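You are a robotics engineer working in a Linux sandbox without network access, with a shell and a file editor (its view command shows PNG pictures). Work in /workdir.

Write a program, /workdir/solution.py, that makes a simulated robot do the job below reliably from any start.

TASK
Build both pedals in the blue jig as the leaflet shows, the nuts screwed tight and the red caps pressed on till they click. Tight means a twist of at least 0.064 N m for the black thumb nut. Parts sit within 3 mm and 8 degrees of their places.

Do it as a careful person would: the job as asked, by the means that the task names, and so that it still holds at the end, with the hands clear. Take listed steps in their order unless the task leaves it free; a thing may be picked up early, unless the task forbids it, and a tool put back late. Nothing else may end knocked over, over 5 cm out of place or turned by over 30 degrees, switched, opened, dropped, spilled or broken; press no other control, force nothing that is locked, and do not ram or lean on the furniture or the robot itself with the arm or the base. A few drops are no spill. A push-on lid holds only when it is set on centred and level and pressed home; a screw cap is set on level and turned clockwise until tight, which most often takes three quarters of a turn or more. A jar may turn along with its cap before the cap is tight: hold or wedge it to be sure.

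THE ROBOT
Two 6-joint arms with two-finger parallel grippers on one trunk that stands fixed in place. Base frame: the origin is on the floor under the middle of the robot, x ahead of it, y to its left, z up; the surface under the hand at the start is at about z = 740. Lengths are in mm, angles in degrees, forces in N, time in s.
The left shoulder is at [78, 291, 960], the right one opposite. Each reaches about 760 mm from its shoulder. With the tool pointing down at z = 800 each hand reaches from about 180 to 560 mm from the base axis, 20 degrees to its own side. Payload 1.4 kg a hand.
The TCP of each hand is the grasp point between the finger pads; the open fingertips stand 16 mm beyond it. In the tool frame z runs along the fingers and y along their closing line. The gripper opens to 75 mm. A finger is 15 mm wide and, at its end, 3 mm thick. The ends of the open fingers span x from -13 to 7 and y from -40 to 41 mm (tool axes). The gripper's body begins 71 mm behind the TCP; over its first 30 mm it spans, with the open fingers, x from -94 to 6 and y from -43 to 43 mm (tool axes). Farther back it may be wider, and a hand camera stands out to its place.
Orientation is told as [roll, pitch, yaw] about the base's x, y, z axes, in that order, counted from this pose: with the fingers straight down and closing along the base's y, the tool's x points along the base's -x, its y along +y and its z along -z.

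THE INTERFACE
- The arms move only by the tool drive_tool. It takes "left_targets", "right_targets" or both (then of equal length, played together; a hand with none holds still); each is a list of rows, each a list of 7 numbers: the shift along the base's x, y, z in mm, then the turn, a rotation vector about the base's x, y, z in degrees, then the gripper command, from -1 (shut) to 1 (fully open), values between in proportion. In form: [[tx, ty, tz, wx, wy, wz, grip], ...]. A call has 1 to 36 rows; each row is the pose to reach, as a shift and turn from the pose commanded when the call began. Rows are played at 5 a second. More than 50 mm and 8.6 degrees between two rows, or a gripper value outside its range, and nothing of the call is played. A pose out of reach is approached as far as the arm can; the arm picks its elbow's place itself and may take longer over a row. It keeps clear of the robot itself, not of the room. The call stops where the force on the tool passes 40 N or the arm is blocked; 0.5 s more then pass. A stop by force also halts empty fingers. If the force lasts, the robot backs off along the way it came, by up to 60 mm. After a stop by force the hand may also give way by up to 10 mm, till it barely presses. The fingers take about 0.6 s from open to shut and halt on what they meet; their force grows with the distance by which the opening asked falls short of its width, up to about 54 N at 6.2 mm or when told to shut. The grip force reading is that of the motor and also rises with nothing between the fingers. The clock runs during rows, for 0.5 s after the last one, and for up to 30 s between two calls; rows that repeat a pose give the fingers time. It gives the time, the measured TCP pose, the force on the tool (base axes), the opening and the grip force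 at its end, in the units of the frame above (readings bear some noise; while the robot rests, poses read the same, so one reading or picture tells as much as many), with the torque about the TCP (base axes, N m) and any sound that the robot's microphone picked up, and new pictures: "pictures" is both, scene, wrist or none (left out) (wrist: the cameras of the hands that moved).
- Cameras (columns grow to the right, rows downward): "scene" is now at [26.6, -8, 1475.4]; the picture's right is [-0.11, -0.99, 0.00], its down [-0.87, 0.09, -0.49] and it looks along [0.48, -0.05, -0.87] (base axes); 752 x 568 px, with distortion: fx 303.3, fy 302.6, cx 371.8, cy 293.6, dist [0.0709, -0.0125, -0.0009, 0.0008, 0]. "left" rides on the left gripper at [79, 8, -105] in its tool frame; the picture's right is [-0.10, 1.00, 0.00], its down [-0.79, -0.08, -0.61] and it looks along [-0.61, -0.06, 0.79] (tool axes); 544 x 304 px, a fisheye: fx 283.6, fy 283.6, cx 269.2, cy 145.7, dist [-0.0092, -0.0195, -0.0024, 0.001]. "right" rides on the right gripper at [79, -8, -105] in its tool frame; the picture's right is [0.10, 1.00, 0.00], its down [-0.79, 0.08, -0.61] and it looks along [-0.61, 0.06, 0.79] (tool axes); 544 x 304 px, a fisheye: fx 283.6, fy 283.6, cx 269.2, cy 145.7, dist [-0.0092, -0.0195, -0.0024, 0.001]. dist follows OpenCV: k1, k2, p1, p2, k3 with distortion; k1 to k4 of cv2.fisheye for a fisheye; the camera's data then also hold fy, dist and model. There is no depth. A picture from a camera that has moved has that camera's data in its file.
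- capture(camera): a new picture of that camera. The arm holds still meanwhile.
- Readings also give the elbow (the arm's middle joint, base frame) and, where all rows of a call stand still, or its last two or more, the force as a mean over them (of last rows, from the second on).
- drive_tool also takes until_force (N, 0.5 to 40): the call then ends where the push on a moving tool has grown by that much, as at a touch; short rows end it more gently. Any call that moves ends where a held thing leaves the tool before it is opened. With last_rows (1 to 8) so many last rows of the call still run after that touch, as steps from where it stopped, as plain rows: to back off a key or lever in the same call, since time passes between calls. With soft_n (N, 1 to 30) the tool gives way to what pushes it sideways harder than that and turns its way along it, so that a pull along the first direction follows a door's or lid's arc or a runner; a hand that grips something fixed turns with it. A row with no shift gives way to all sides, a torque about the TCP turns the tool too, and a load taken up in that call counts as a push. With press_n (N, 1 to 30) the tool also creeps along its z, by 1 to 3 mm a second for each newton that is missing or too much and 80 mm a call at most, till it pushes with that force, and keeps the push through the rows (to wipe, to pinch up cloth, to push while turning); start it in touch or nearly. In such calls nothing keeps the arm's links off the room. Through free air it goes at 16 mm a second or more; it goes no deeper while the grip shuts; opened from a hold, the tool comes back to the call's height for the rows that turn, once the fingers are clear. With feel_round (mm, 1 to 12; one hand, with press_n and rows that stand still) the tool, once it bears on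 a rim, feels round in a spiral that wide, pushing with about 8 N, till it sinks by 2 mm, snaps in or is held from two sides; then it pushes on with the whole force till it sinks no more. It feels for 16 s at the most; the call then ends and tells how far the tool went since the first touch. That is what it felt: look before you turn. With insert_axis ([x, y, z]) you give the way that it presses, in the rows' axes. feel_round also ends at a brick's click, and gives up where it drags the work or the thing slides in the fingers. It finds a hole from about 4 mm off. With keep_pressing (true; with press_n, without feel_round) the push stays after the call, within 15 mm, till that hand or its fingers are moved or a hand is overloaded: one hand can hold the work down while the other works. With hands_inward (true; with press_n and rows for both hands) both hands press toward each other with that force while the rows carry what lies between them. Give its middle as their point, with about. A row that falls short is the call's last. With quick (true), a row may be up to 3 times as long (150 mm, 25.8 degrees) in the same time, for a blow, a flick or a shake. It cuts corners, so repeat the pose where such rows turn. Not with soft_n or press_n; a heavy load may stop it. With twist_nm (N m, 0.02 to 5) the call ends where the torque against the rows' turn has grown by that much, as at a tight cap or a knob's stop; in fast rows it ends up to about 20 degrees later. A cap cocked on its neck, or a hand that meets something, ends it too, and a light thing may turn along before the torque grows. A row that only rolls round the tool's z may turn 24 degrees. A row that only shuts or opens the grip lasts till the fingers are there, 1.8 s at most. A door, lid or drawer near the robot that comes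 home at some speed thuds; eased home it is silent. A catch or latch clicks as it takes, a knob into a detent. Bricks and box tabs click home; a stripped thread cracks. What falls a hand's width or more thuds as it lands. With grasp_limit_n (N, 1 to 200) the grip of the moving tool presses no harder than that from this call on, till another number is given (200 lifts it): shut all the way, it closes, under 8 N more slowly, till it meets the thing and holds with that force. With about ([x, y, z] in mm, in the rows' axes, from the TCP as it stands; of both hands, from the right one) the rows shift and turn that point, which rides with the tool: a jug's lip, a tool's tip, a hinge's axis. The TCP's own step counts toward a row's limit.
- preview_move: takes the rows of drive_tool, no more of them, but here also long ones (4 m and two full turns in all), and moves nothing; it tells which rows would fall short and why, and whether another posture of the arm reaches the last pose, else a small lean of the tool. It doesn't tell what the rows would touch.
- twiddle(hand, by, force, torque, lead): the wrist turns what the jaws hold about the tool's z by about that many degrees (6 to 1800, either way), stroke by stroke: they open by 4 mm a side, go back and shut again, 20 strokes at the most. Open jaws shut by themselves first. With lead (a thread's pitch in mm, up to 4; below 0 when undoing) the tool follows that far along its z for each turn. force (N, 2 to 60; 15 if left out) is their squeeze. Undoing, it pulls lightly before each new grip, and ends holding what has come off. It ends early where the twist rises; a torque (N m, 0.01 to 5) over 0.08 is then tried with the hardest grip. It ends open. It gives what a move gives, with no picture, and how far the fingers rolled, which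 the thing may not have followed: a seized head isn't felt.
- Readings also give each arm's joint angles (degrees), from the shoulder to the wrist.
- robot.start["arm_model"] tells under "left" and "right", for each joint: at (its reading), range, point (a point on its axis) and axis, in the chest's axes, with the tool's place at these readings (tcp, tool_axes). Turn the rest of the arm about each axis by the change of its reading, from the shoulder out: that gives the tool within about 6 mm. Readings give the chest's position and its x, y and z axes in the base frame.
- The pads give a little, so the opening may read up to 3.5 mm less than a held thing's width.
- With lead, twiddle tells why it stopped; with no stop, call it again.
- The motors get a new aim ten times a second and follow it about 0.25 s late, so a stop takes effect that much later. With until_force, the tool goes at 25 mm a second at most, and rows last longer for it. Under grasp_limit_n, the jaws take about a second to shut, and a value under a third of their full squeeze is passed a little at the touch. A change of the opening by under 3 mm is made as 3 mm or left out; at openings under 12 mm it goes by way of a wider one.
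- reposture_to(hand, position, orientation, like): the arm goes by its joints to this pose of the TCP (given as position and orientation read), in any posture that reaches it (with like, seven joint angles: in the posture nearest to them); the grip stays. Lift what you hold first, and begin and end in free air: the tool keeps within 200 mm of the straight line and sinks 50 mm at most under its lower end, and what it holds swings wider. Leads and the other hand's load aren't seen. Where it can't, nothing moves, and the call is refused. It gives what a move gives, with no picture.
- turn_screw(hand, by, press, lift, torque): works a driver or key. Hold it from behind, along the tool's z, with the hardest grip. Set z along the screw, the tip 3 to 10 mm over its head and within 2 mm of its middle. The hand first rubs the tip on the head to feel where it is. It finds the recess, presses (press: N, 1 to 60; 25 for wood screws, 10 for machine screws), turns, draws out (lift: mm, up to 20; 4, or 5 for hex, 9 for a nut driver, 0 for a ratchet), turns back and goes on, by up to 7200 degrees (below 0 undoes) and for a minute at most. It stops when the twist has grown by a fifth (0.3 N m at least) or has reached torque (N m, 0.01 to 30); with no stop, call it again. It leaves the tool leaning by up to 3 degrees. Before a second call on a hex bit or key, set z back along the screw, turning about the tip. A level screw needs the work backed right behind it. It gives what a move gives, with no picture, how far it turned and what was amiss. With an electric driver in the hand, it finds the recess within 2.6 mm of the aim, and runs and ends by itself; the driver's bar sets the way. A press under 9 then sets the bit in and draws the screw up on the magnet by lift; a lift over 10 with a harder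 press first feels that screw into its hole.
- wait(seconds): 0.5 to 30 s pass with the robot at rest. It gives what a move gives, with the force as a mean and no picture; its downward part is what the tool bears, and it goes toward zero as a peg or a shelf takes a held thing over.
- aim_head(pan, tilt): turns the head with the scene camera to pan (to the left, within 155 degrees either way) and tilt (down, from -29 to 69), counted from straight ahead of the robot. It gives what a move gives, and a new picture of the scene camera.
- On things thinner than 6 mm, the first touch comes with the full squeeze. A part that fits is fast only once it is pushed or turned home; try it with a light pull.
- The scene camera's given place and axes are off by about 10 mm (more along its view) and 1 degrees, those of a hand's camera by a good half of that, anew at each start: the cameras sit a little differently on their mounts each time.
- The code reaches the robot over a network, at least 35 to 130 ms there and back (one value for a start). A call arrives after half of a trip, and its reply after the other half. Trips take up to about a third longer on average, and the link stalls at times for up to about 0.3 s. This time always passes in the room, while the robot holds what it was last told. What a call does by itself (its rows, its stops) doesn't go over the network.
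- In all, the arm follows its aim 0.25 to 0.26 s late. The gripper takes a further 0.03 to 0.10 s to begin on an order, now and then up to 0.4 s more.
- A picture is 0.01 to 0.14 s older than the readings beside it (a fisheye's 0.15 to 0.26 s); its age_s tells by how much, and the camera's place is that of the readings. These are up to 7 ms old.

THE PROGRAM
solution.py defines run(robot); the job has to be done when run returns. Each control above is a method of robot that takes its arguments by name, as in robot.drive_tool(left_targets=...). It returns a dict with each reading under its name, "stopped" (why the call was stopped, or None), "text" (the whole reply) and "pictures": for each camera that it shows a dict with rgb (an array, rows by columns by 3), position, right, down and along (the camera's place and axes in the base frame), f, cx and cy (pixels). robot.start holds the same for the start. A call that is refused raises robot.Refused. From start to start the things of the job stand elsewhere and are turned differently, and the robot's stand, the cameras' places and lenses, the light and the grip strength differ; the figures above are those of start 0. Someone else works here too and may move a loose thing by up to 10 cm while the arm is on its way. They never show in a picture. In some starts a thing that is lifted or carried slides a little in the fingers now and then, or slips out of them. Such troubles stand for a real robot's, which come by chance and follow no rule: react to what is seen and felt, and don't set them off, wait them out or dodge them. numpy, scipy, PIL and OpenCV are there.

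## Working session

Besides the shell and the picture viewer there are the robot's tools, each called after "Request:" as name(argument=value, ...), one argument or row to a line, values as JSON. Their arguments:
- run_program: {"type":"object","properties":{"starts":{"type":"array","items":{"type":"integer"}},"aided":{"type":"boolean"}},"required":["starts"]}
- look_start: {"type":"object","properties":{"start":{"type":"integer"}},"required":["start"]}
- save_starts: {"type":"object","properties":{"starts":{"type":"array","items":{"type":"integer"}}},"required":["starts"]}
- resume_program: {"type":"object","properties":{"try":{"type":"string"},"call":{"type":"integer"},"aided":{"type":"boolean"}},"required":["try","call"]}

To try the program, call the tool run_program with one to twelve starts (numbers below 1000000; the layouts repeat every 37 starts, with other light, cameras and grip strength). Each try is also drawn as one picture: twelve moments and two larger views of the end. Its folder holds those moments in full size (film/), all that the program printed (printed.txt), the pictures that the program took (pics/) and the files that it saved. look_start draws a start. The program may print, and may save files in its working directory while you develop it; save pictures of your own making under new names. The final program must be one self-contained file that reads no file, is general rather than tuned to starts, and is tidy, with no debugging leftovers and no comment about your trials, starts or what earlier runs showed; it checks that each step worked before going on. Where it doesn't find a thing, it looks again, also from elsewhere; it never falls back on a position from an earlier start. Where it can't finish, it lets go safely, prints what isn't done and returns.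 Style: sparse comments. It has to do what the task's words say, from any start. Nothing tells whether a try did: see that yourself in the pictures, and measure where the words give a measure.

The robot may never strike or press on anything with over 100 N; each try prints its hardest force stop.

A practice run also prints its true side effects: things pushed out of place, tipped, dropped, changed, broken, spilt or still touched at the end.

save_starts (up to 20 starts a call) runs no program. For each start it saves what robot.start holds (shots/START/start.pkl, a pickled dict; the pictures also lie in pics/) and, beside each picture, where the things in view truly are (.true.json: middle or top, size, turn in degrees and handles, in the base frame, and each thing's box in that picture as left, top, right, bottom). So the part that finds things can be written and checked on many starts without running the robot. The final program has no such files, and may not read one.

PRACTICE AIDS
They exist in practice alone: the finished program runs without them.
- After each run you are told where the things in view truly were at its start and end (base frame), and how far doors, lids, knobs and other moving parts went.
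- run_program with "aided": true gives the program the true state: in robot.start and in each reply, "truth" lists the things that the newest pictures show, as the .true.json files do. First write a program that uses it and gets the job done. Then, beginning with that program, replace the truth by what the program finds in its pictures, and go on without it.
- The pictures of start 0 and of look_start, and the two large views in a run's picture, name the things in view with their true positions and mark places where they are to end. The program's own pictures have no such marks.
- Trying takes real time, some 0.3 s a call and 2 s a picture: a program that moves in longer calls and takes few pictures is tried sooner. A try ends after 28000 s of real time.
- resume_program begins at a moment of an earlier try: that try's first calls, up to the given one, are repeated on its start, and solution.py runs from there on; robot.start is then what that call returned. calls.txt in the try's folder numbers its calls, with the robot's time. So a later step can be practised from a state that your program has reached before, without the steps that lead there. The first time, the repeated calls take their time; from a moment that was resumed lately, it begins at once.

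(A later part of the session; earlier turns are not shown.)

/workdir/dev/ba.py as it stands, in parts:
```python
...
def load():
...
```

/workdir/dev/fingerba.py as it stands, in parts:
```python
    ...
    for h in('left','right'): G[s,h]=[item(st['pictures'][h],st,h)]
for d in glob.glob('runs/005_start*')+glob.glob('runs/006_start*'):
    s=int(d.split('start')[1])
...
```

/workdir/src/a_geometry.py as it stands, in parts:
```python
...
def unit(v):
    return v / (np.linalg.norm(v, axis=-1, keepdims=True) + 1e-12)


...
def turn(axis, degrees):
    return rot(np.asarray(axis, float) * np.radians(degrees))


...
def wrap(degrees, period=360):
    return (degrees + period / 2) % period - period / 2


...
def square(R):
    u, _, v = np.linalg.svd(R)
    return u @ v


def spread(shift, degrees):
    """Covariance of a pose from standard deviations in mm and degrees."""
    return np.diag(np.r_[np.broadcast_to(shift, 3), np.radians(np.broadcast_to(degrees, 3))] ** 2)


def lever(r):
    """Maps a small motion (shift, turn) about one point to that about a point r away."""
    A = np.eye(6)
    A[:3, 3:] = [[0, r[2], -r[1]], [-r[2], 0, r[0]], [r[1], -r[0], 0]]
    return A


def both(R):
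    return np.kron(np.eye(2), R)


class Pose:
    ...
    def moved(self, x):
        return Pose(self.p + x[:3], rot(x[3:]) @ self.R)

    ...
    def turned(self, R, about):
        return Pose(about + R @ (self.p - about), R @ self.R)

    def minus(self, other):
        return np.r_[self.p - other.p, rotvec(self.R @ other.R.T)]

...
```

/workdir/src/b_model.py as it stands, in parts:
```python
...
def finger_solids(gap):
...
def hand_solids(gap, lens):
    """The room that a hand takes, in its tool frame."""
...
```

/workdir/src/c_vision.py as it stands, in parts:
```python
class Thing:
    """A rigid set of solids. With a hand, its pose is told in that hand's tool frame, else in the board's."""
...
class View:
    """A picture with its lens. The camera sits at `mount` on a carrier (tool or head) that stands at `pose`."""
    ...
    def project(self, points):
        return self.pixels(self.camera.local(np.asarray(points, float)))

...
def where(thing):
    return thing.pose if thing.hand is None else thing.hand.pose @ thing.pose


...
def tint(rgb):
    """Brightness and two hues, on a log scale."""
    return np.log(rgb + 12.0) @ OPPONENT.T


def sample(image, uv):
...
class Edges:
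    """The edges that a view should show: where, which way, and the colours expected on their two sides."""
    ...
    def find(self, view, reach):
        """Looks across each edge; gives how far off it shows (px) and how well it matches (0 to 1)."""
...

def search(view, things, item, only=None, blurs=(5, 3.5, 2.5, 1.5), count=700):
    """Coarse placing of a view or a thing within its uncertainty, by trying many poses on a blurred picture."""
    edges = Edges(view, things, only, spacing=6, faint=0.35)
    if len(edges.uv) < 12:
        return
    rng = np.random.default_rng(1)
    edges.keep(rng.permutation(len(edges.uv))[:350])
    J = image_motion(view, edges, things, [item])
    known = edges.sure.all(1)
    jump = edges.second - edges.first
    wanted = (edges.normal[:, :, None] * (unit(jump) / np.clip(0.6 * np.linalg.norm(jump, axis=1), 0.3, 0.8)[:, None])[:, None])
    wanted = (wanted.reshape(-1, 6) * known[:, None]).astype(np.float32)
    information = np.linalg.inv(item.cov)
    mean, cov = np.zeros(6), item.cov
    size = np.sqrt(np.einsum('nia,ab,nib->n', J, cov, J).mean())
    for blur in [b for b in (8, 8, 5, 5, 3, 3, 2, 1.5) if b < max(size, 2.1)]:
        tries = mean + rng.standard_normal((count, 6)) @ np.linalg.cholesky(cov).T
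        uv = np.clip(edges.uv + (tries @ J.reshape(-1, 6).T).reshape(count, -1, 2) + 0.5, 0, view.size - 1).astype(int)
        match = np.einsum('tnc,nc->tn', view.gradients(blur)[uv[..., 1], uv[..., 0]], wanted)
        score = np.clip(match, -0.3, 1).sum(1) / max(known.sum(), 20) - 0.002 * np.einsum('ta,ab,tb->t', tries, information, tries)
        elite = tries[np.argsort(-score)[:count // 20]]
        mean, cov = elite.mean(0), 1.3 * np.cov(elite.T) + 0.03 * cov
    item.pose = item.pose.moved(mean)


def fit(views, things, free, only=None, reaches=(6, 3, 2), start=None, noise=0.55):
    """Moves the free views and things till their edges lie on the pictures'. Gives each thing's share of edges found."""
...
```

View /workdir/pics/a.png

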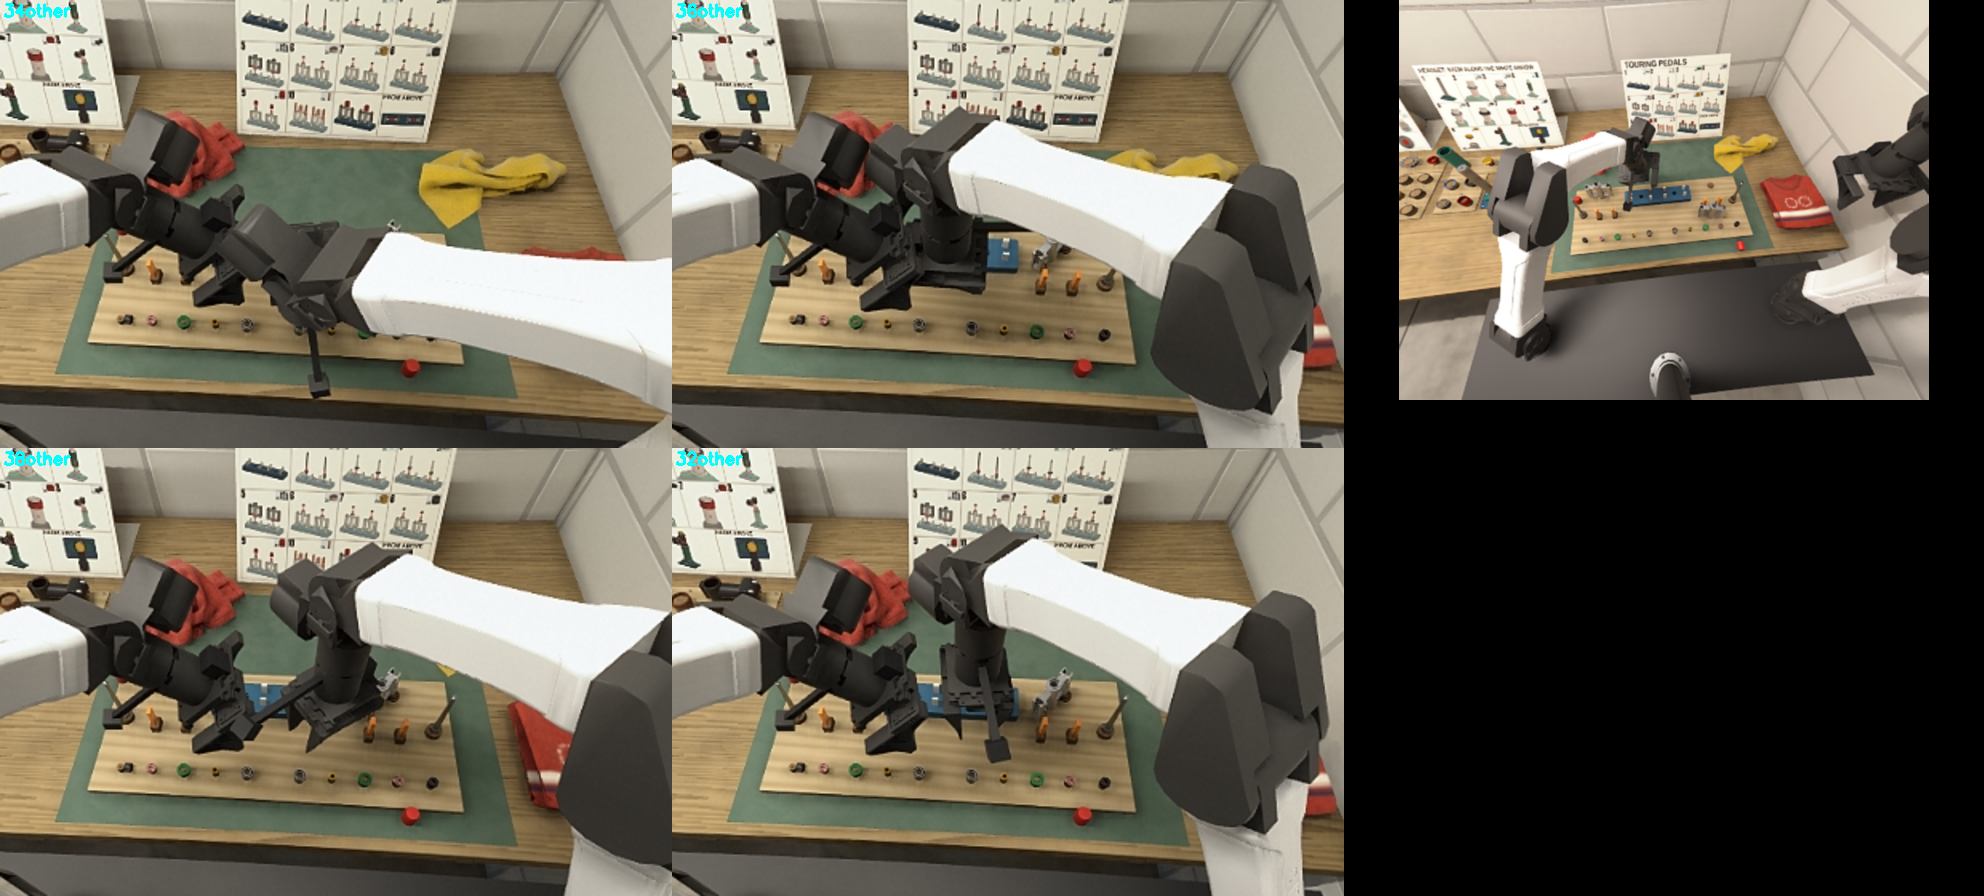

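```bash
cd /workdir && cat > src/d_arm.py <<'E'


DOWN = np.diag([-1.0, 1.0, -1.0])
FULL_GAP = 75.0


class Trouble(Exception):
    """A step did not work."""


def attitude(heading, tilt):
    """Tool axes for fingers that point down, tilted toward the heading; the camera trails behind."""
    return turn(Z, heading) @ turn(Y, -tilt) @ DOWN


def spin(axis, angles, v):
    c, s = np.cos(angles)[:, None], np.sin(angles)[:, None]
    return v * c + np.cross(axis, v) * s + (v @ axis)[..., None] * axis * (1 - c)


def sweep(axis, a, b):
    return np.arctan2(np.cross(a, b) @ axis, (a * b).sum(-1) - (a @ axis) * (b @ axis))


def camera_pose(picture):
    return Pose(picture['position'], square(np.array([picture['right'], picture['down'], picture['along']]).T))


class Arm:
    """Kinematics in the base frame; joint angles are in radians."""

    def __init__(self, model, chest):
        moving = [k for k, (low, high) in enumerate(model['range']) if high > low]
        self.at, self.range = np.radians(model['at'])[moving], np.radians(model['range'])[moving]
        self.points, self.axes = chest @ np.array(model['point'])[moving], unit(np.array(model['axis'])[moving]) @ chest.R.T
        self.tool = chest @ Pose(model['tcp'], square(np.array(model['tool_axes']).T))
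        self.wrist = self.points[5] + self.axes[5] * ((self.points[4] - self.points[5]) @ self.axes[5])

    def forward(self, q):
        link, points, axes = Pose(), [], []
        for point, axis, change in zip(self.points, self.axes, q - self.at):
            points.append(link @ point)
            axes.append(link.R @ axis)
            link = link @ Pose().turned(rot(axis * change), point)
        return link @ self.tool, np.array(points), np.array(axes)

    def inverse(self, p, R):
        """Joint angles for many poses at once, and for each joint the degrees left to its limit."""
        a, P = self.axes, self.points
        G = R @ self.tool.R.T
        wrist = p + G @ (self.wrist - self.tool.p) - P[0]
        d0 = sweep(a[0], self.wrist - P[0], wrist)
        roll, side = spin(a[0], -d0, G @ a[5]), spin(a[0], -d0, G @ a[4])
        u, v = a[1] @ a[5], a[1] @ np.cross(a[4], a[5])
        d4 = np.arcsin(np.clip(roll @ a[1] * np.sign(v) / np.hypot(u, v), -1, 1)) - np.arctan(u / v)
        pitch = sweep(a[1], spin(a[4], d4, a[5]), roll)
        d5 = sweep(a[5], a[4], spin(a[4], -d4, spin(a[1], -pitch, side)))
        span = P[0] + spin(a[0], -d0, wrist) - spin(a[1], pitch, self.wrist - P[3]) - P[1]
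        upper, fore = P[2] - P[1], P[3] - P[2]
        lengths = np.linalg.norm(upper) * np.linalg.norm(fore)
        bend = np.arccos(np.clip(((span * span).sum(1) - upper @ upper - fore @ fore) / (2 * lengths), -1, 1))
        bent = sweep(a[1], upper, fore)
        d2 = np.sign(bent) * bend - bent
        d1 = sweep(a[1], upper + spin(a[1], d2, fore), span)
        q = wrap(self.at + np.c_[d0, d1, d2, pitch - d1 - d2, d4, d5] - self.range.mean(1), 2 * np.pi) + self.range.mean(1)
        room = np.degrees(np.minimum(q - self.range[:, 0], self.range[:, 1] - q))
        room[:, 2] = np.minimum(room[:, 2], np.degrees(bend) - 18)
        room[:, 0] = np.minimum(room[:, 0], (np.hypot(wrist[:, 0], wrist[:, 1]) - 90) / 3)
        return q, room

    def joints(self, pose):
        return self.inverse(pose.p[None], pose.R[None])[0][0]


class Hand:
    """One arm. A Kalman filter, fed by pictures, tells how the true pose differs from the one that the motors read."""

    SPREADS = np.r_[np.radians([1.2, 1.2, 1.2, 2, 2, 2, 0, 0.08, 0.12, 0.5, 0.5, 0, 0, 0, 0, 0.3, 0.3, 0, 0.08]),
                    8, 8, 8, np.radians([0.5, 0.5, 1, 0.12, 0.12, 0.2, 0.35, 0.3, 0.25])]
    BACKLASH = np.radians(0.15)

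    def __init__(self, cell, side):
        self.cell, self.robot, self.side = cell, cell.robot, side
        start = self.robot.start
        self.arm = Arm(start['arm_model'][side], Pose(start['chest position'], square(np.array(start['chest axes']).T)))
        self.x, self.P = np.zeros(len(self.SPREADS)), np.diag(self.SPREADS ** 2)
        self.x[18] = self.BACKLASH
        self.q, self.slack, self.load, self.parked = None, 0.0, None, False
        self.hear(start)
        self.sent, self.opening = self.read, FULL_GAP
        self.lens = self.mount = self.read.inv() @ camera_pose(start['pictures'][side])
        self.shapes = {}

    def hear(self, reply):
        roll, pitch, yaw = reply[self.side + '_orientation']
        self.gap, self.force = reply[self.side + '_finger_gap'], np.array(reply[self.side + '_contact_force'])
        self.note(Pose(reply[self.side + '_position'], turn(Z, yaw) @ turn(Y, pitch) @ turn(X, roll) @ DOWN))

    def note(self, read):
        q = self.arm.joints(read)
        if self.q is not None:
            self.slack = float(np.clip(self.slack + (q - self.q)[0] / self.BACKLASH, -1, 1))
            keep = np.ones(len(self.x))
            keep[-6:] = 0.9 * np.exp(-np.abs(q - self.q) / np.radians(12))
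            self.x, self.P = self.x * keep, self.P * np.outer(keep, keep) + np.diag((1 - keep ** 2) * self.SPREADS ** 2)
        self.read, self.q = read, q

    def effects(self, q, slack):
        """How joint offsets, sag, backlash, the board's place and free play each move the tool."""
        tool, points, axes = self.arm.forward(q)
        J = np.vstack([np.cross(axes, tool.p - points).T, axes.T])
        masses = [((points[1] + points[2]) / 2, 12, 2), ((points[2] + points[3]) / 2, 10, 3), (points[3], 4, 3),
                  (points[5], 4, 5), ((points[5] + tool.p) / 2, 6, 6)]
        torque = sum(weight / 1000 * (np.cross(at - points, -Z) * axes).sum(1) * (np.arange(6) < carriers)
                     for at, weight, carriers in masses)
        return np.hstack([J, J * (torque - (0, 9, 4.5, 0.3, 0, 0)), J * np.tanh(torque / 0.1), -J[:, :1] * slack,
                          lever(tool.p - self.cell.base.p), J])

    @property
    def pose(self):
        return self.cell.base.inv() @ self.read.moved(self.effects(self.q, self.slack) @ self.x)

    def doubt(self):
        H = both(self.cell.base.R.T) @ self.effects(self.q, self.slack)
        return H, H @ self.P @ H.T + spread(0.25, 0.08)

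    def learn(self, pose, cov):
        H, S = self.doubt()
        K = self.P @ H.T @ np.linalg.inv(S)
        self.x = self.x + K @ pose.minus(self.pose)
        self.P = self.P - K @ (S - cov) @ K.T
        self.P = (self.P + self.P.T) / 2

    def aims(self, poses):
        """The readings at which the hand truly has these poses."""
        last, slack, error, aims = self.q, self.slack, self.effects(self.q, self.slack) @ self.x, []
        for pose in poses:
            true = self.cell.base @ pose
            for k in range(3):
                q = self.arm.joints(true.moved(-error))
                if k == 1 and abs(q[0] - last[0]) > np.radians(0.03):
                    slack = np.sign(q[0] - last[0])
                error = self.effects(q, slack) @ self.x
            last = q
            aims.append(true.moved(-error))
        return aims

    def drive(self, poses, gap=None, pace=25.0, trim=0.3, dwell=1, **options):
        """Goes through these true poses, `pace` mm a row. `trim` is the share of the arm's lag that is made up for."""
        self.opening = self.opening if gap is None else gap
        self.parked = False
        origin = self.sent.moved(trim * self.read.minus(self.sent))
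        rows, last = [], origin
        for aim in self.aims(poses) or [origin]:
            step = aim.minus(last)
            count = int(max(np.linalg.norm(step[:3]) / pace, np.degrees(np.linalg.norm(step[3:])) / 6.5)) + 1
            rows += [last.moved(step * (k + 1) / count) for k in range(count)]
            last = aim
        rows += [last] * dwell
        grip = float(np.clip(2 * self.opening / FULL_GAP - 1, -1, 1))
        for k in range(0, len(rows), 36):
            steps = [row.minus(origin) for row in rows[k:k + 36]]
            targets = [[*map(float, np.r_[step[:3], np.degrees(step[3:])]), grip] for step in steps]
            reply = self.robot.drive_tool(**{self.side + '_targets': targets}, **options)
            self.hear(reply)
            origin = rows[k:k + 36][-1]
            self.sent = self.read if reply['stopped'] or 'press_n' in options else origin
            if reply['stopped']:
                break
        return reply

    def reach(self, p, R):
        """For poses in the board's frame: joint angles, and a cost that is endless out of reach."""
        q, room = self.arm.inverse(self.cell.base @ p, self.cell.base.R @ R)
        return q, np.where(room.min(1) > 6, (np.maximum(0, 1 - room / 28) ** 2).sum(1) * 3, np.inf)

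    def shape(self, gap):
        gap = round(gap)
        if gap not in self.shapes:
            self.shapes[gap] = hand_solids(gap, self.lens)
        return self.shapes[gap]

    def fingers(self):
        fingers = Thing('fingers', finger_solids(self.gap))
        fingers.hand, fingers.trusted = self, False
        return fingers

    def view(self):
        picture = self.robot.capture(camera=self.side)['pictures'][self.side]
        view = View(picture, self.pose, self.mount, self.doubt()[1], self)
        view.riders = [self.fingers()]
        return view

    def calibrate(self, picture):
        """Finds where the camera truly sits from the outline of the open fingers."""
        view = View(picture, Pose(), self.mount, None, self)
        fingers = self.fingers()
        fingers.cov, fingers.trusted = spread(5, 0.35), True
        backdrop = Thing('backdrop', [box((-3000, 3000), (-3000, 3000), (60, 70), OTHER, False)])
        search(view, [fingers, backdrop], fingers, bright=True)
        found = fit([view], [fingers], [fingers], reaches=(5, 3, 2, 2), start=[Pose()], noise=0.4)
        if found > 0.5:
            self.mount = fingers.pose.inv() @ self.mount
        return found
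E
python3 - <<'E'
s=open('/workdir/src/c_vision.py').read()
s=s.replace("def search(view, things, item, only=None, blurs=(5, 3.5, 2.5, 1.5), count=700):","def search(view, things, item, only=None, bright=False, count=700):")
s=s.replace("known = edges.sure.all(1)\n","known = edges.sure.all(1) | bright\n")
open('/workdir/src/c_vision.py','w').write(s)
E
cat > dev/lib.py <<'E'
import sys,pickle,glob,json,os,time
for _f in sorted(glob.glob('/workdir/src/[a-y]_*.py')): exec(compile(open(_f).read(),_f,'exec'))
from PIL import Image
np.set_printoptions(precision=2,suppress=True,linewidth=200)
class Fake:
    def __init__(s,n): s.start=pickle.load(open(f'/workdir/shots/{n}/start.pkl','rb'))
def draw(v,sc=2,crop=None,dots=True):
    im=cv2.resize(v.rgb,None,fx=sc,fy=sc,interpolation=cv2.INTER_CUBIC)
    if dots:
      for u,n,m,w in zip(v.edges.uv,v.edges.normal,v.miss,v.weight):
        c=(0,255,0) if w>.3 and abs(m)<1 else (255,0,255) if w>.3 else (255,0,0)
        cv2.circle(im,tuple(np.round(((u+.5)*sc-.5)*8).astype(int)),9,c,-1,cv2.LINE_AA,3)
    if v.fisheye: im=im[::-1,::-1]
    if crop: im=im[int(crop[1]*sc):int(crop[3]*sc),int(crop[0]*sc):int(crop[2]*sc)]
    return np.ascontiguousarray(im)
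def sheet(ims,cols,f='/workdir/pics/a.png'):
    w=max(i.shape[1] for i in ims);h=max(i.shape[0] for i in ims)
    M=Image.new('RGB',(w*min(cols,len(ims)),h*((len(ims)+cols-1)//cols)))
    for k,i in enumerate(ims): M.paste(Image.fromarray(np.ascontiguousarray(i)),(k%cols*w,k//cols*h))
    M.save(f)
E
cat > /tmp/t.py <<'E'
exec(open('/workdir/dev/lib.py').read())
mounts=pickle.load(open('dev/mounts.pkl','rb'))
class C: pass
E=[]
for n in range(37):
    c=C(); c.robot=Fake(n); c.base=Pose((332,-25,752))
    for s in('left','right'):
        h=Hand(c,s); t=time.time(); f=h.calibrate(c.robot.start['pictures'][s]); x=mounts[n,s]; m=Pose(x[:3],rot(x[3:]))@h.lens
        d=(h.mount@m.inv()).minus(Pose()); E.append(np.r_[f,d[:3],np.degrees(d[3:])])
        if f<.75 or np.abs(d[:3]).max()>.6: print(n,s,E[-1],time.time()-t)
print(np.mean(E,0),np.std(E,0))
rng=np.random.default_rng(0); A=h.arm
for k in range(5):
    q=rng.uniform(A.range[:,0]*.6,A.range[:,1]*.6); q[2]=rng.uniform(.6,2.5); q[4]=rng.uniform(.3,2.8); q[1]=rng.uniform(0,1)
    print(np.degrees(A.joints(A.forward(q)[0])-q))
ims=[]
for n in (3,10):
    r=pickle.load(open(f'runs/005_start{n}/snap_001_scene.pkl','rb')); c=C(); c.robot=Fake(n); c.base=Pose()
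    v=View(r['pic'],camera_pose(r['pic'])); im=cv2.resize(v.rgb,None,fx=3,fy=3,interpolation=cv2.INTER_CUBIC)
    for s in('left','right'):
        h=Hand(c,s); h.hear(r['st'])
        for b in h.shape(75):
            for e in b.ends:
                u=v.project(h.read@e)*3+1; cv2.line(im,tuple(u[0].astype(int)),tuple(u[1].astype(int)),(0,255,255),1,cv2.LINE_AA)
    ims+=[im[480:1330,:750],im[480:1330,-750:]]
sheet(ims,2)
E
export OMP_NUM_THREADS=1; python3 /tmp/t.py
```

```text
0 left [ 0.98 -0.19 -0.01 -0.67 -0.02 -0.2   0.01] 0.18880081176757812
0 right [ 0.92  0.02 -0.12 -0.96  0.03 -0.2  -0.09] 0.10361838340759277
1 left [ 0.92  0.04  0.03 -1.49 -0.08 -0.35 -0.13] 0.08299994468688965
1 right [ 0.86  0.15 -0.11 -1.63 -0.05 -0.05 -0.11] 0.12154483795166016
2 left [ 0.95 -0.11  0.43 -1.38  0.31 -0.24  0.65] 0.10698390007019043
2 right [ 0.92  0.15 -0.29 -1.77 -0.13 -0.4  -0.51] 0.10312533378601074
3 left [ 0.93  0.02 -0.   -0.72 -0.01 -0.1  -0.03] 0.11122345924377441
3 right [ 0.92  0.07  0.2  -1.48  0.19 -0.39  0.45] 0.08197140693664551
4 left [ 0.97  0.49  0.18 -1.04  0.09 -0.03  0.17] 0.11643290519714355
4 right [ 0.9   0.03 -0.12 -0.91 -0.04 -0.15 -0.11] 0.10358119010925293
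5 left [ 0.92 -0.   -0.1  -1.02  0.01 -0.24 -0.13] 0.1056511402130127
5 right [ 0.94  0.02 -0.13 -0.81 -0.15 -0.08 -0.23] 0.1038520336151123
6 left [ 0.93 -0.05  0.02 -0.79 -0.03 -0.23 -0.02] 0.09553670883178711
6 right [ 0.93  0.05  0.   -1.18 -0.01 -0.35  0.06] 0.11793184280395508
7 left [ 0.99  0.15  0.03 -0.95 -0.05 -0.13 -0.07] 0.0995633602142334
7 right [ 0.93  0.09 -0.19 -0.98 -0.14 -0.11 -0.35] 0.10145092010498047
8 left [ 0.92  0.05 -0.11 -1.36 -0.23 -0.24 -0.33] 0.09497833251953125
8 right [ 0.93 -0.   -0.12 -0.93  0.01 -0.28 -0.11] 0.10155367851257324
9 left [ 0.94 -0.01  0.04 -0.75 -0.02 -0.19 -0.02] 0.11948275566101074
9 right [ 0.92 -0.    0.01 -0.77 -0.01 -0.15  0.01] 0.10372233390808105
10 left [ 0.96  0.19  0.1  -1.34  0.04 -0.19  0.04] 0.09644961357116699
10 right [ 0.94  0.17  0.2  -0.98  0.21 -0.15  0.48] 0.09313583374023438
11 left [ 0.91 -0.04  0.03 -1.06  0.08 -0.31  0.04] 0.13186359405517578
11 right [ 0.87  0.02 -0.06 -1.01 -0.07 -0.23 -0.07] 0.09900879859924316
12 left [ 0.97 -0.01  0.   -1.01 -0.04 -0.25 -0.06] 0.11300301551818848
12 right [ 0.88  0.01 -0.09 -1.05  0.03 -0.25 -0.06] 0.10558533668518066
13 left [ 0.92  0.05 -0.   -1.19 -0.03 -0.28 -0.1 ] 0.10917496681213379
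13 right [ 0.91  0.08 -0.   -1.17  0.02 -0.23  0.06] 0.08941221237182617
14 left [ 0.95  0.04  0.05 -0.75  0.01 -0.17 -0.01] 0.10895490646362305
14 right [ 0.86  0.03 -0.07 -1.37  0.03 -0.23 -0.05] 0.11722874641418457
15 left [ 0.93 -0.02  0.12 -0.9   0.04 -0.13  0.09] 0.09246516227722168
15 right [ 0.92 -0.03 -0.13 -0.69 -0.19 -0.11 -0.24] 0.1258852481842041
16 left [ 0.98  0.09 -0.37 -1.58 -0.35 -0.27 -0.74] 0.11546850204467773
16 right [ 0.93 -0.01 -0.06 -1.12 -0.05 -0.33 -0.08] 0.10214567184448242
17 left [ 0.96  0.02  0.06 -0.86  0.04 -0.18  0.1 ] 0.10840129852294922
17 right [ 0.92  0.13  0.09 -1.16  0.05 -0.16  0.2 ] 0.11190366744995117
18 left [ 0.93  0.15 -0.   -1.24 -0.13 -0.25 -0.19] 0.0874471664428711
18 right [ 0.9   0.03 -0.01 -0.81 -0.09 -0.14 -0.05] 0.1002962589263916
19 left [ 0.98 -0.05  0.05 -1.   -0.02 -0.31  0.01] 0.10167145729064941
19 right [ 0.88  0.06 -0.08 -1.23 -0.01 -0.16 -0.05] 0.09317946434020996
20 left [ 0.87  0.06 -0.27 -1.5  -0.18 -0.38 -0.51] 0.09434056282043457
20 right [ 0.94  0.07 -0.02 -1.13  0.   -0.23  0.02] 0.08934330940246582
21 left [ 0.93 -0.05 -0.03 -0.95 -0.05 -0.35 -0.12] 0.09102249145507812
21 right [ 0.88  0.   -0.   -1.14  0.05 -0.23  0.03] 0.09545135498046875
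22 left [ 0.93 -0.07  0.03 -0.9  -0.04 -0.35 -0.06] 0.10794305801391602
22 right [ 0.9   0.11 -0.08 -1.07  0.01 -0.08 -0.09] 0.12928295135498047
23 left [ 0.92  0.1   0.02 -1.22 -0.08 -0.24 -0.08] 0.10982227325439453
23 right [ 0.86  0.04  0.04 -1.27  0.03 -0.28  0.12] 0.12018203735351562
24 left [ 0.95  0.05  0.01 -1.01 -0.08 -0.29 -0.09] 0.1220695972442627
24 right [ 0.88 -0.04 -0.1  -1.04 -0.02 -0.22 -0.09] 0.09299039840698242
25 left [ 0.93 -0.12  0.04 -0.8  -0.03 -0.33 -0.01] 0.0996096134185791
25 right [ 0.87  0.03 -0.04 -0.88 -0.04 -0.13 -0.06] 0.12456417083740234
26 left [ 0.95 -0.07  0.   -1.13 -0.14 -0.5  -0.13] 0.11143279075622559
26 right [ 0.91  0.02  0.02 -1.09  0.   -0.26  0.07] 0.1156928539276123
27 left [ 0.94  0.11 -0.06 -1.01 -0.12 -0.11 -0.18] 0.09545588493347168
27 right [ 0.9   0.03  0.02 -1.    0.01 -0.2   0.04] 0.10318231582641602
28 left [ 0.95 -0.13 -0.02 -1.26 -0.05 -0.53 -0.1 ] 0.11724495887756348
28 right [ 0.9   0.08 -0.01 -1.2  -0.01 -0.25  0.09] 0.09942102432250977
29 left [ 0.96 -0.13 -0.03 -0.74 -0.05 -0.38 -0.12] 0.11203837394714355
29 right [ 0.86  0.65  0.04 -2.31  0.24  0.49  0.19] 0.12203097343444824
30 left [ 0.95  0.05 -0.04 -1.23 -0.06 -0.27 -0.15] 0.1116025447845459
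30 right [ 0.93  0.51 -0.08 -2.41  0.22  0.03  0.24] 0.10092711448669434
31 left [ 0.96 -0.12  0.03 -1.13 -0.01 -0.3  -0.03] 0.1123361587524414
31 right [ 0.96 -0.   -0.   -1.44 -0.02 -0.39  0.13] 0.10833239555358887
32 left [ 0.95  0.07 -0.06 -1.16  0.   -0.33 -0.14] 0.09247064590454102
32 right [ 0.94  0.48 -0.12 -1.87  0.19  0.26  0.06] 0.11226749420166016
33 left [ 0.97 -0.14 -0.03 -1.31 -0.   -0.43 -0.09] 0.12070059776306152
33 right [ 0.89  0.06  0.01 -1.4  -0.03 -0.28  0.09] 0.11463046073913574
34 left [ 0.94 -0.09  0.08 -0.84  0.14 -0.24  0.13] 0.11386632919311523
34 right [ 0.95  0.01  0.02 -0.85  0.05 -0.23  0.11] 0.09255433082580566
35 left [ 0.96 -0.01 -0.02 -0.89 -0.09 -0.34 -0.12] 0.12195038795471191
35 right [ 0.89  0.13  0.07 -1.59  0.1  -0.18  0.19] 0.1220235824584961
36 left [ 0.9  -0.01 -0.06 -1.23 -0.04 -0.48 -0.21] 0.10638427734375
36 right [ 0.94  0.09  0.01 -1.1   0.05 -0.24  0.03] 0.10868191719055176
[ 0.93  0.05 -0.02 -1.14 -0.01 -0.23 -0.03] [0.03 0.14 0.11 0.33 0.1  0.15 0.2 ]
[-0.    0.   -0.01  0.   -0.    0.  ]
[-0.  0. -0. -0. -0. -0.]
[-0. -0.  0. -0. -0. -0.]
[-0.  0. -0. -0. -0. -0.]
[-0. -0.  0. -0. -0. -0.]
```

View /workdir/pics/a.png

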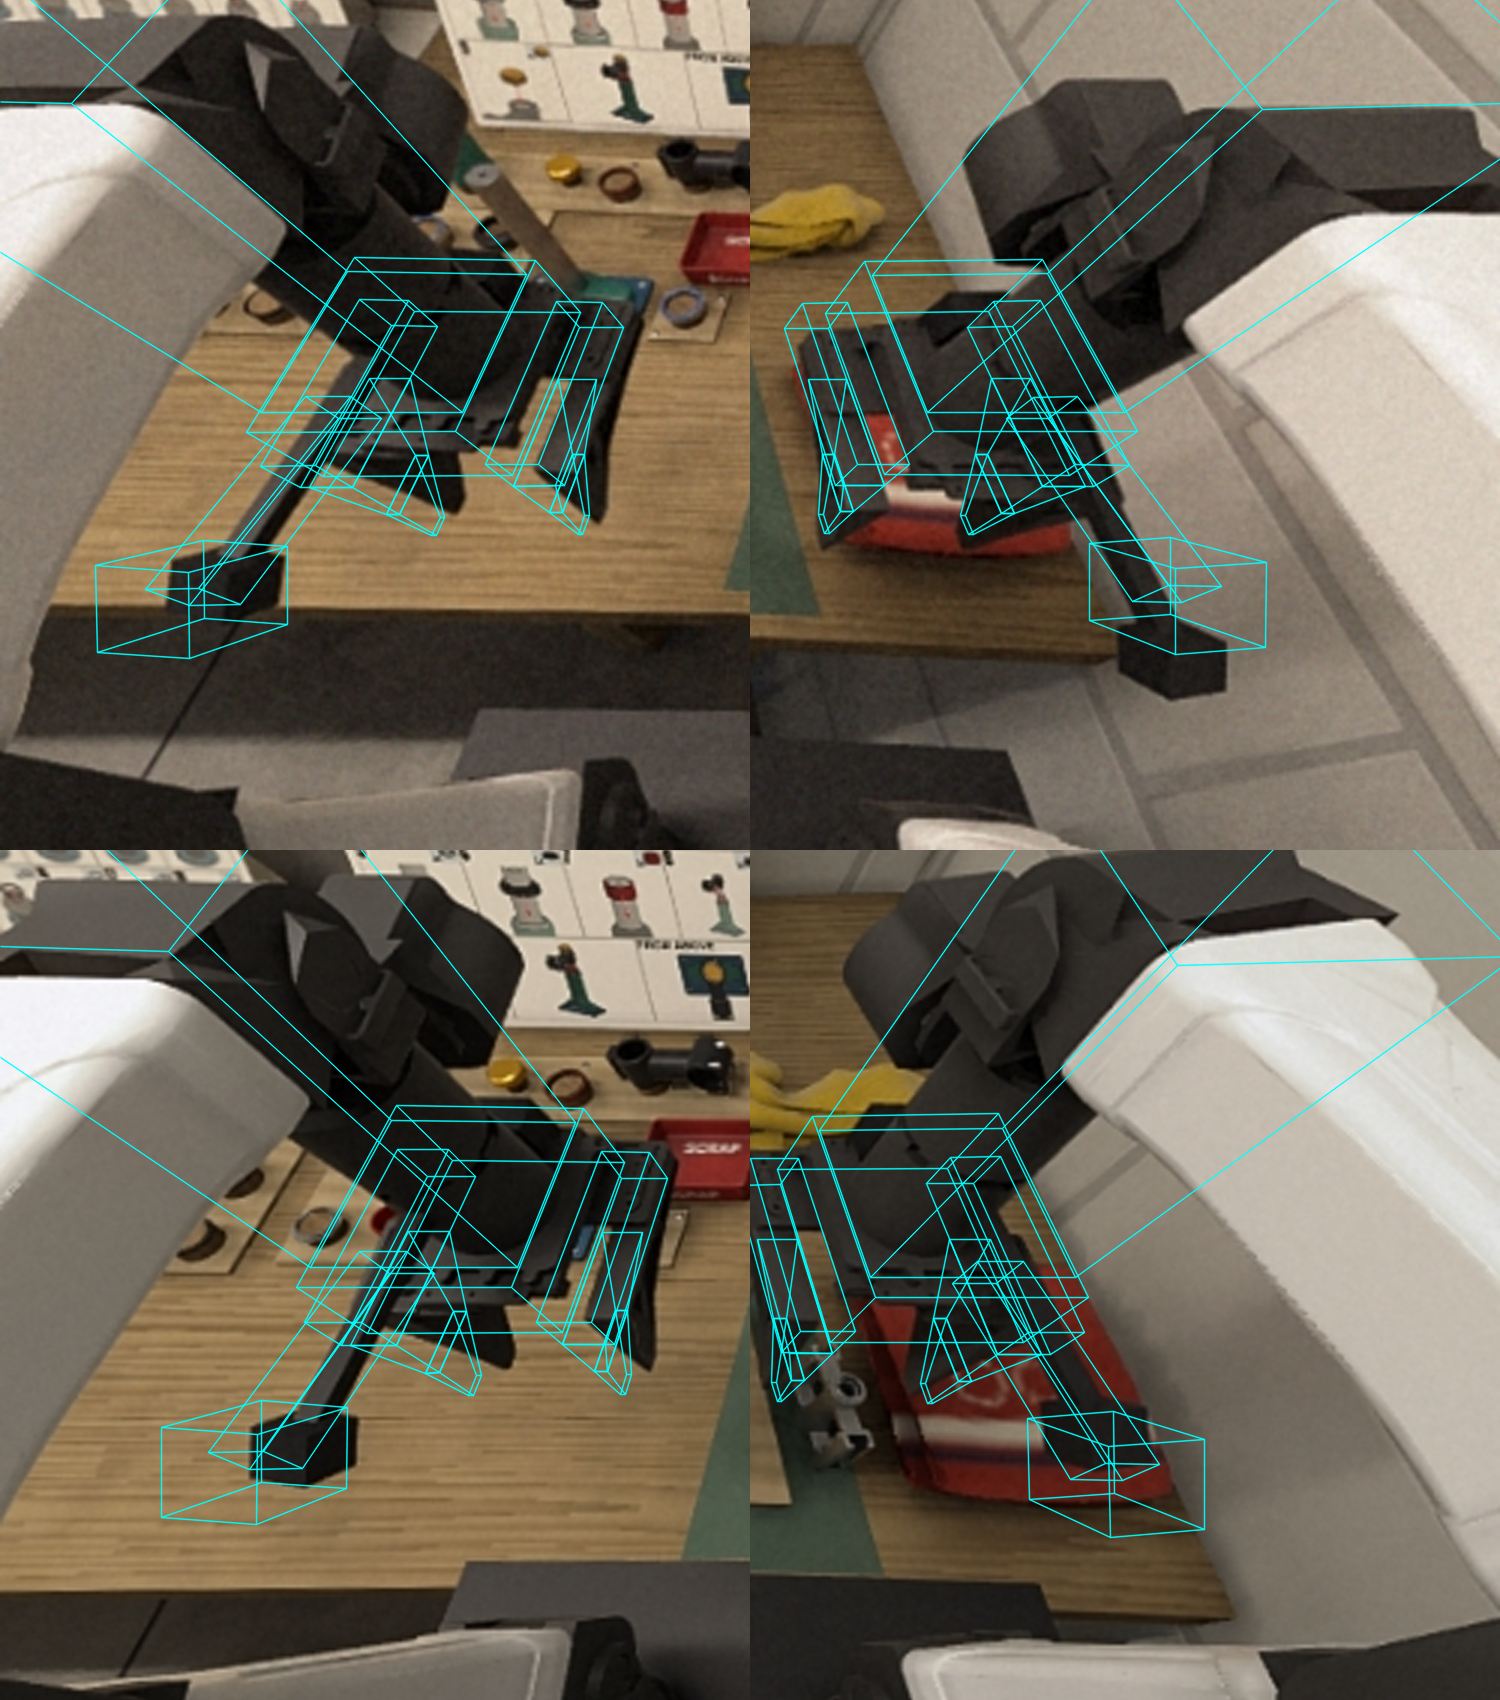

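```bash
cd /workdir && cat > /tmp/t.py <<'E'
exec(open('/workdir/dev/lib.py').read())
class C: pass
p0=np.array([7.15,-.8,12.1,1.5,-3.7,-.85, 7.2,6.2,-27.8,-.1, 7.35,19.5,-56.6,1.9, -.8])
def fs(p,gap):
    tip=[(p[0],p[1],p[2]),(p[0],p[3],p[2]),(p[4],p[5],p[2]),(p[4],p[3]-.3,p[2])]
    mid=[(p[6],p[14],-14.7),(p[6],p[7],-14.7),(p[8],p[9],-14.7),(p[8],2,-14.7)]
    root=[(p[10],0,-46.7),(p[10],p[11],-46.7),(p[12],p[13],-46.7),(p[12],4,-46.7)]
    return tip,mid,root
# explicit segments
def segs(p,gap):
    t,m,r=fs(p,gap); S=[(t[1],m[1],12),(m[1],r[1],10),(t[0],t[1],1)]
    if gap>40: S+=[(t[0],t[2],2),(t[2],m[2],10),(m[2],r[2],10)]
    P=[];T=[]
    for a,b,n in S:
        a,b=np.array(a),np.array(b); u=(np.arange(n)+.5)/n*(.7 if b[2]<-40 and b[0]<0 else 1)
        for s in(1,-1): P.append((a+u[:,None]*(b-a)+Y*gap/2)*(1,s,1)); T.append(np.tile((b-a)*(1,s,1),(n,1)))
    return np.vstack(P),np.vstack(T)
G={}
for n in range(37):
    c=C(); c.robot=Fake(n); c.base=Pose((332,-25,752))
    for s in('left','right'):
        h=Hand(c,s); h.calibrate(c.robot.start['pictures'][s]); G[n,s]=(h,[(c.robot.start['pictures'][s],h.gap)])
for d in glob.glob('runs/005_start*')+glob.glob('runs/006_start*'):
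    for f in glob.glob(d+'/snap*'):
        if any(k in f for k in('shut','fing')):
            r=pickle.load(open(f,'rb')); G[int(d.split('start')[1]),r['cam']][1].append((r['pic'],r['st'][r['cam']+'_finger_gap']))
K=list(G); p=np.r_[p0,0]; nv=len(p)
for it in range(5):
    H=np.zeros((nv+6*len(K),)*2); b=np.zeros(len(H)); R=[]
    for j,k in enumerate(K):
        h,L=G[k]; idx=np.r_[np.arange(nv),nv+6*j+np.arange(6)]
        for pic,gap in L:
            v=View(pic,Pose(),h.mount); f=lambda p:segs(p,gap+(p[-1] if gap<2 else 0))[0]
            P,T=segs(p,gap); P=f(p); e=Edges.__new__(Edges); e.uv=v.project(P); e.normal=unit(v.project(P+1e-3*T)-e.uv)[:,::-1]*(1,-1)
            a=tint(sample(v.image,e.uv-3*e.normal))[:,0]<tint(sample(v.image,e.uv+3*e.normal))[:,0]; e.sure=np.c_[a,~a]; e.first=e.second=np.tile(tint(COLOURS[FINGER,1]),(len(a),1))
            r,w=e.find(v,2); w=np.clip((w-.08)/.35,0,1)/(1+(r/.6)**2)**2/.4**2; R.append(r[w>2])
            J=np.zeros((len(r),nv+6))
            for a in range(nv): J[:,a]=((v.project(f(p+.01*np.eye(nv)[a]))-e.uv)*e.normal).sum(1)/.01
            for a in range(6):
                d=.01 if a<3 else 1e-4; v.mount=h.mount.moved(d*np.eye(6)[a]); J[:,nv+a]=((v.project(P)-e.uv)*e.normal).sum(1)/d
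            H[np.ix_(idx,idx)]+=(J.T*w)@J; b[idx]+=J.T@(w*r)
        I=np.linalg.inv(spread(4.5,.35)); sl=slice(nv+6*j,nv+6*j+6); H[sl,sl]+=I; b[sl]-=I@h.mount.minus(h.lens)
    H[:nv,:nv]+=np.eye(nv)/2**2; b[:nv]-=(p-np.r_[p0,0])/4
    x=np.linalg.solve(H,b); p=p+x[:nv]
    for j,k in enumerate(K): G[k][0].mount=G[k][0].mount.moved(x[nv+6*j:nv+6*j+6])
    print(np.median(np.abs(np.concatenate(R)))*1.48,p)
print(np.sqrt(np.diag(np.linalg.inv(H))[:nv]))
D=np.array([G[k][0].mount.minus(G[k][0].lens) for k in K]); print(D.mean(0),np.degrees(D.mean(0)[3:]),D.std(0),np.degrees(D.std(0)[3:]))
print([g for k in K for _,g in G[k][1] if g<70])
E
export OMP_NUM_THREADS=1; python3 /tmp/t.py
```

```text
0.18809416564855164 [  7.07  -0.29  12.55   2.23  -4.47  -0.42   7.12   7.03 -28.29   0.28   7.35  20.13 -57.57   2.49  -0.8   -1.19]
0.14158689859308163 [  6.71  -0.15  12.54   2.62  -5.01  -0.27   6.84   7.38 -28.83   0.5    7.06  20.51 -58.26   2.77  -0.8   -1.75]
0.13305399428632186 [  6.59  -0.08  12.54   2.76  -5.25  -0.21   6.73   7.51 -29.04   0.59   6.94  20.66 -58.51   2.88  -0.8   -1.96]
0.1300232569301119 [  6.56  -0.06  12.53   2.8   -5.36  -0.2    6.7    7.54 -29.09   0.62   6.9   20.69 -58.57   2.9   -0.8   -2.01]
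0.12869493710762936 [  6.56  -0.06  12.53   2.81  -5.42  -0.19   6.69   7.55 -29.1    0.62   6.9   20.7  -58.58   2.91  -0.8   -2.02]
[0.45 0.05 0.12 0.04 0.47 0.05 0.45 0.05 0.5  0.06 0.45 0.07 0.61 0.11 2.   0.07]
[ 0.45 -0.19 -1.5  -0.   -0.   -0.  ] [-0.06 -0.02 -0.04] [5.82 3.44 5.15 0.01 0.01 0.  ] [0.31 0.33 0.26]
[49.0, 0.0, 23.0, 0.0, 0.0, 0.0, 0.0, 48.9, 0.0, 23.1, 0.0, 0.0, 0.0, 0.0, 0.0, 0.0, 0.0, 0.0, 0.0, 0.0, 0.0, 0.0]
```

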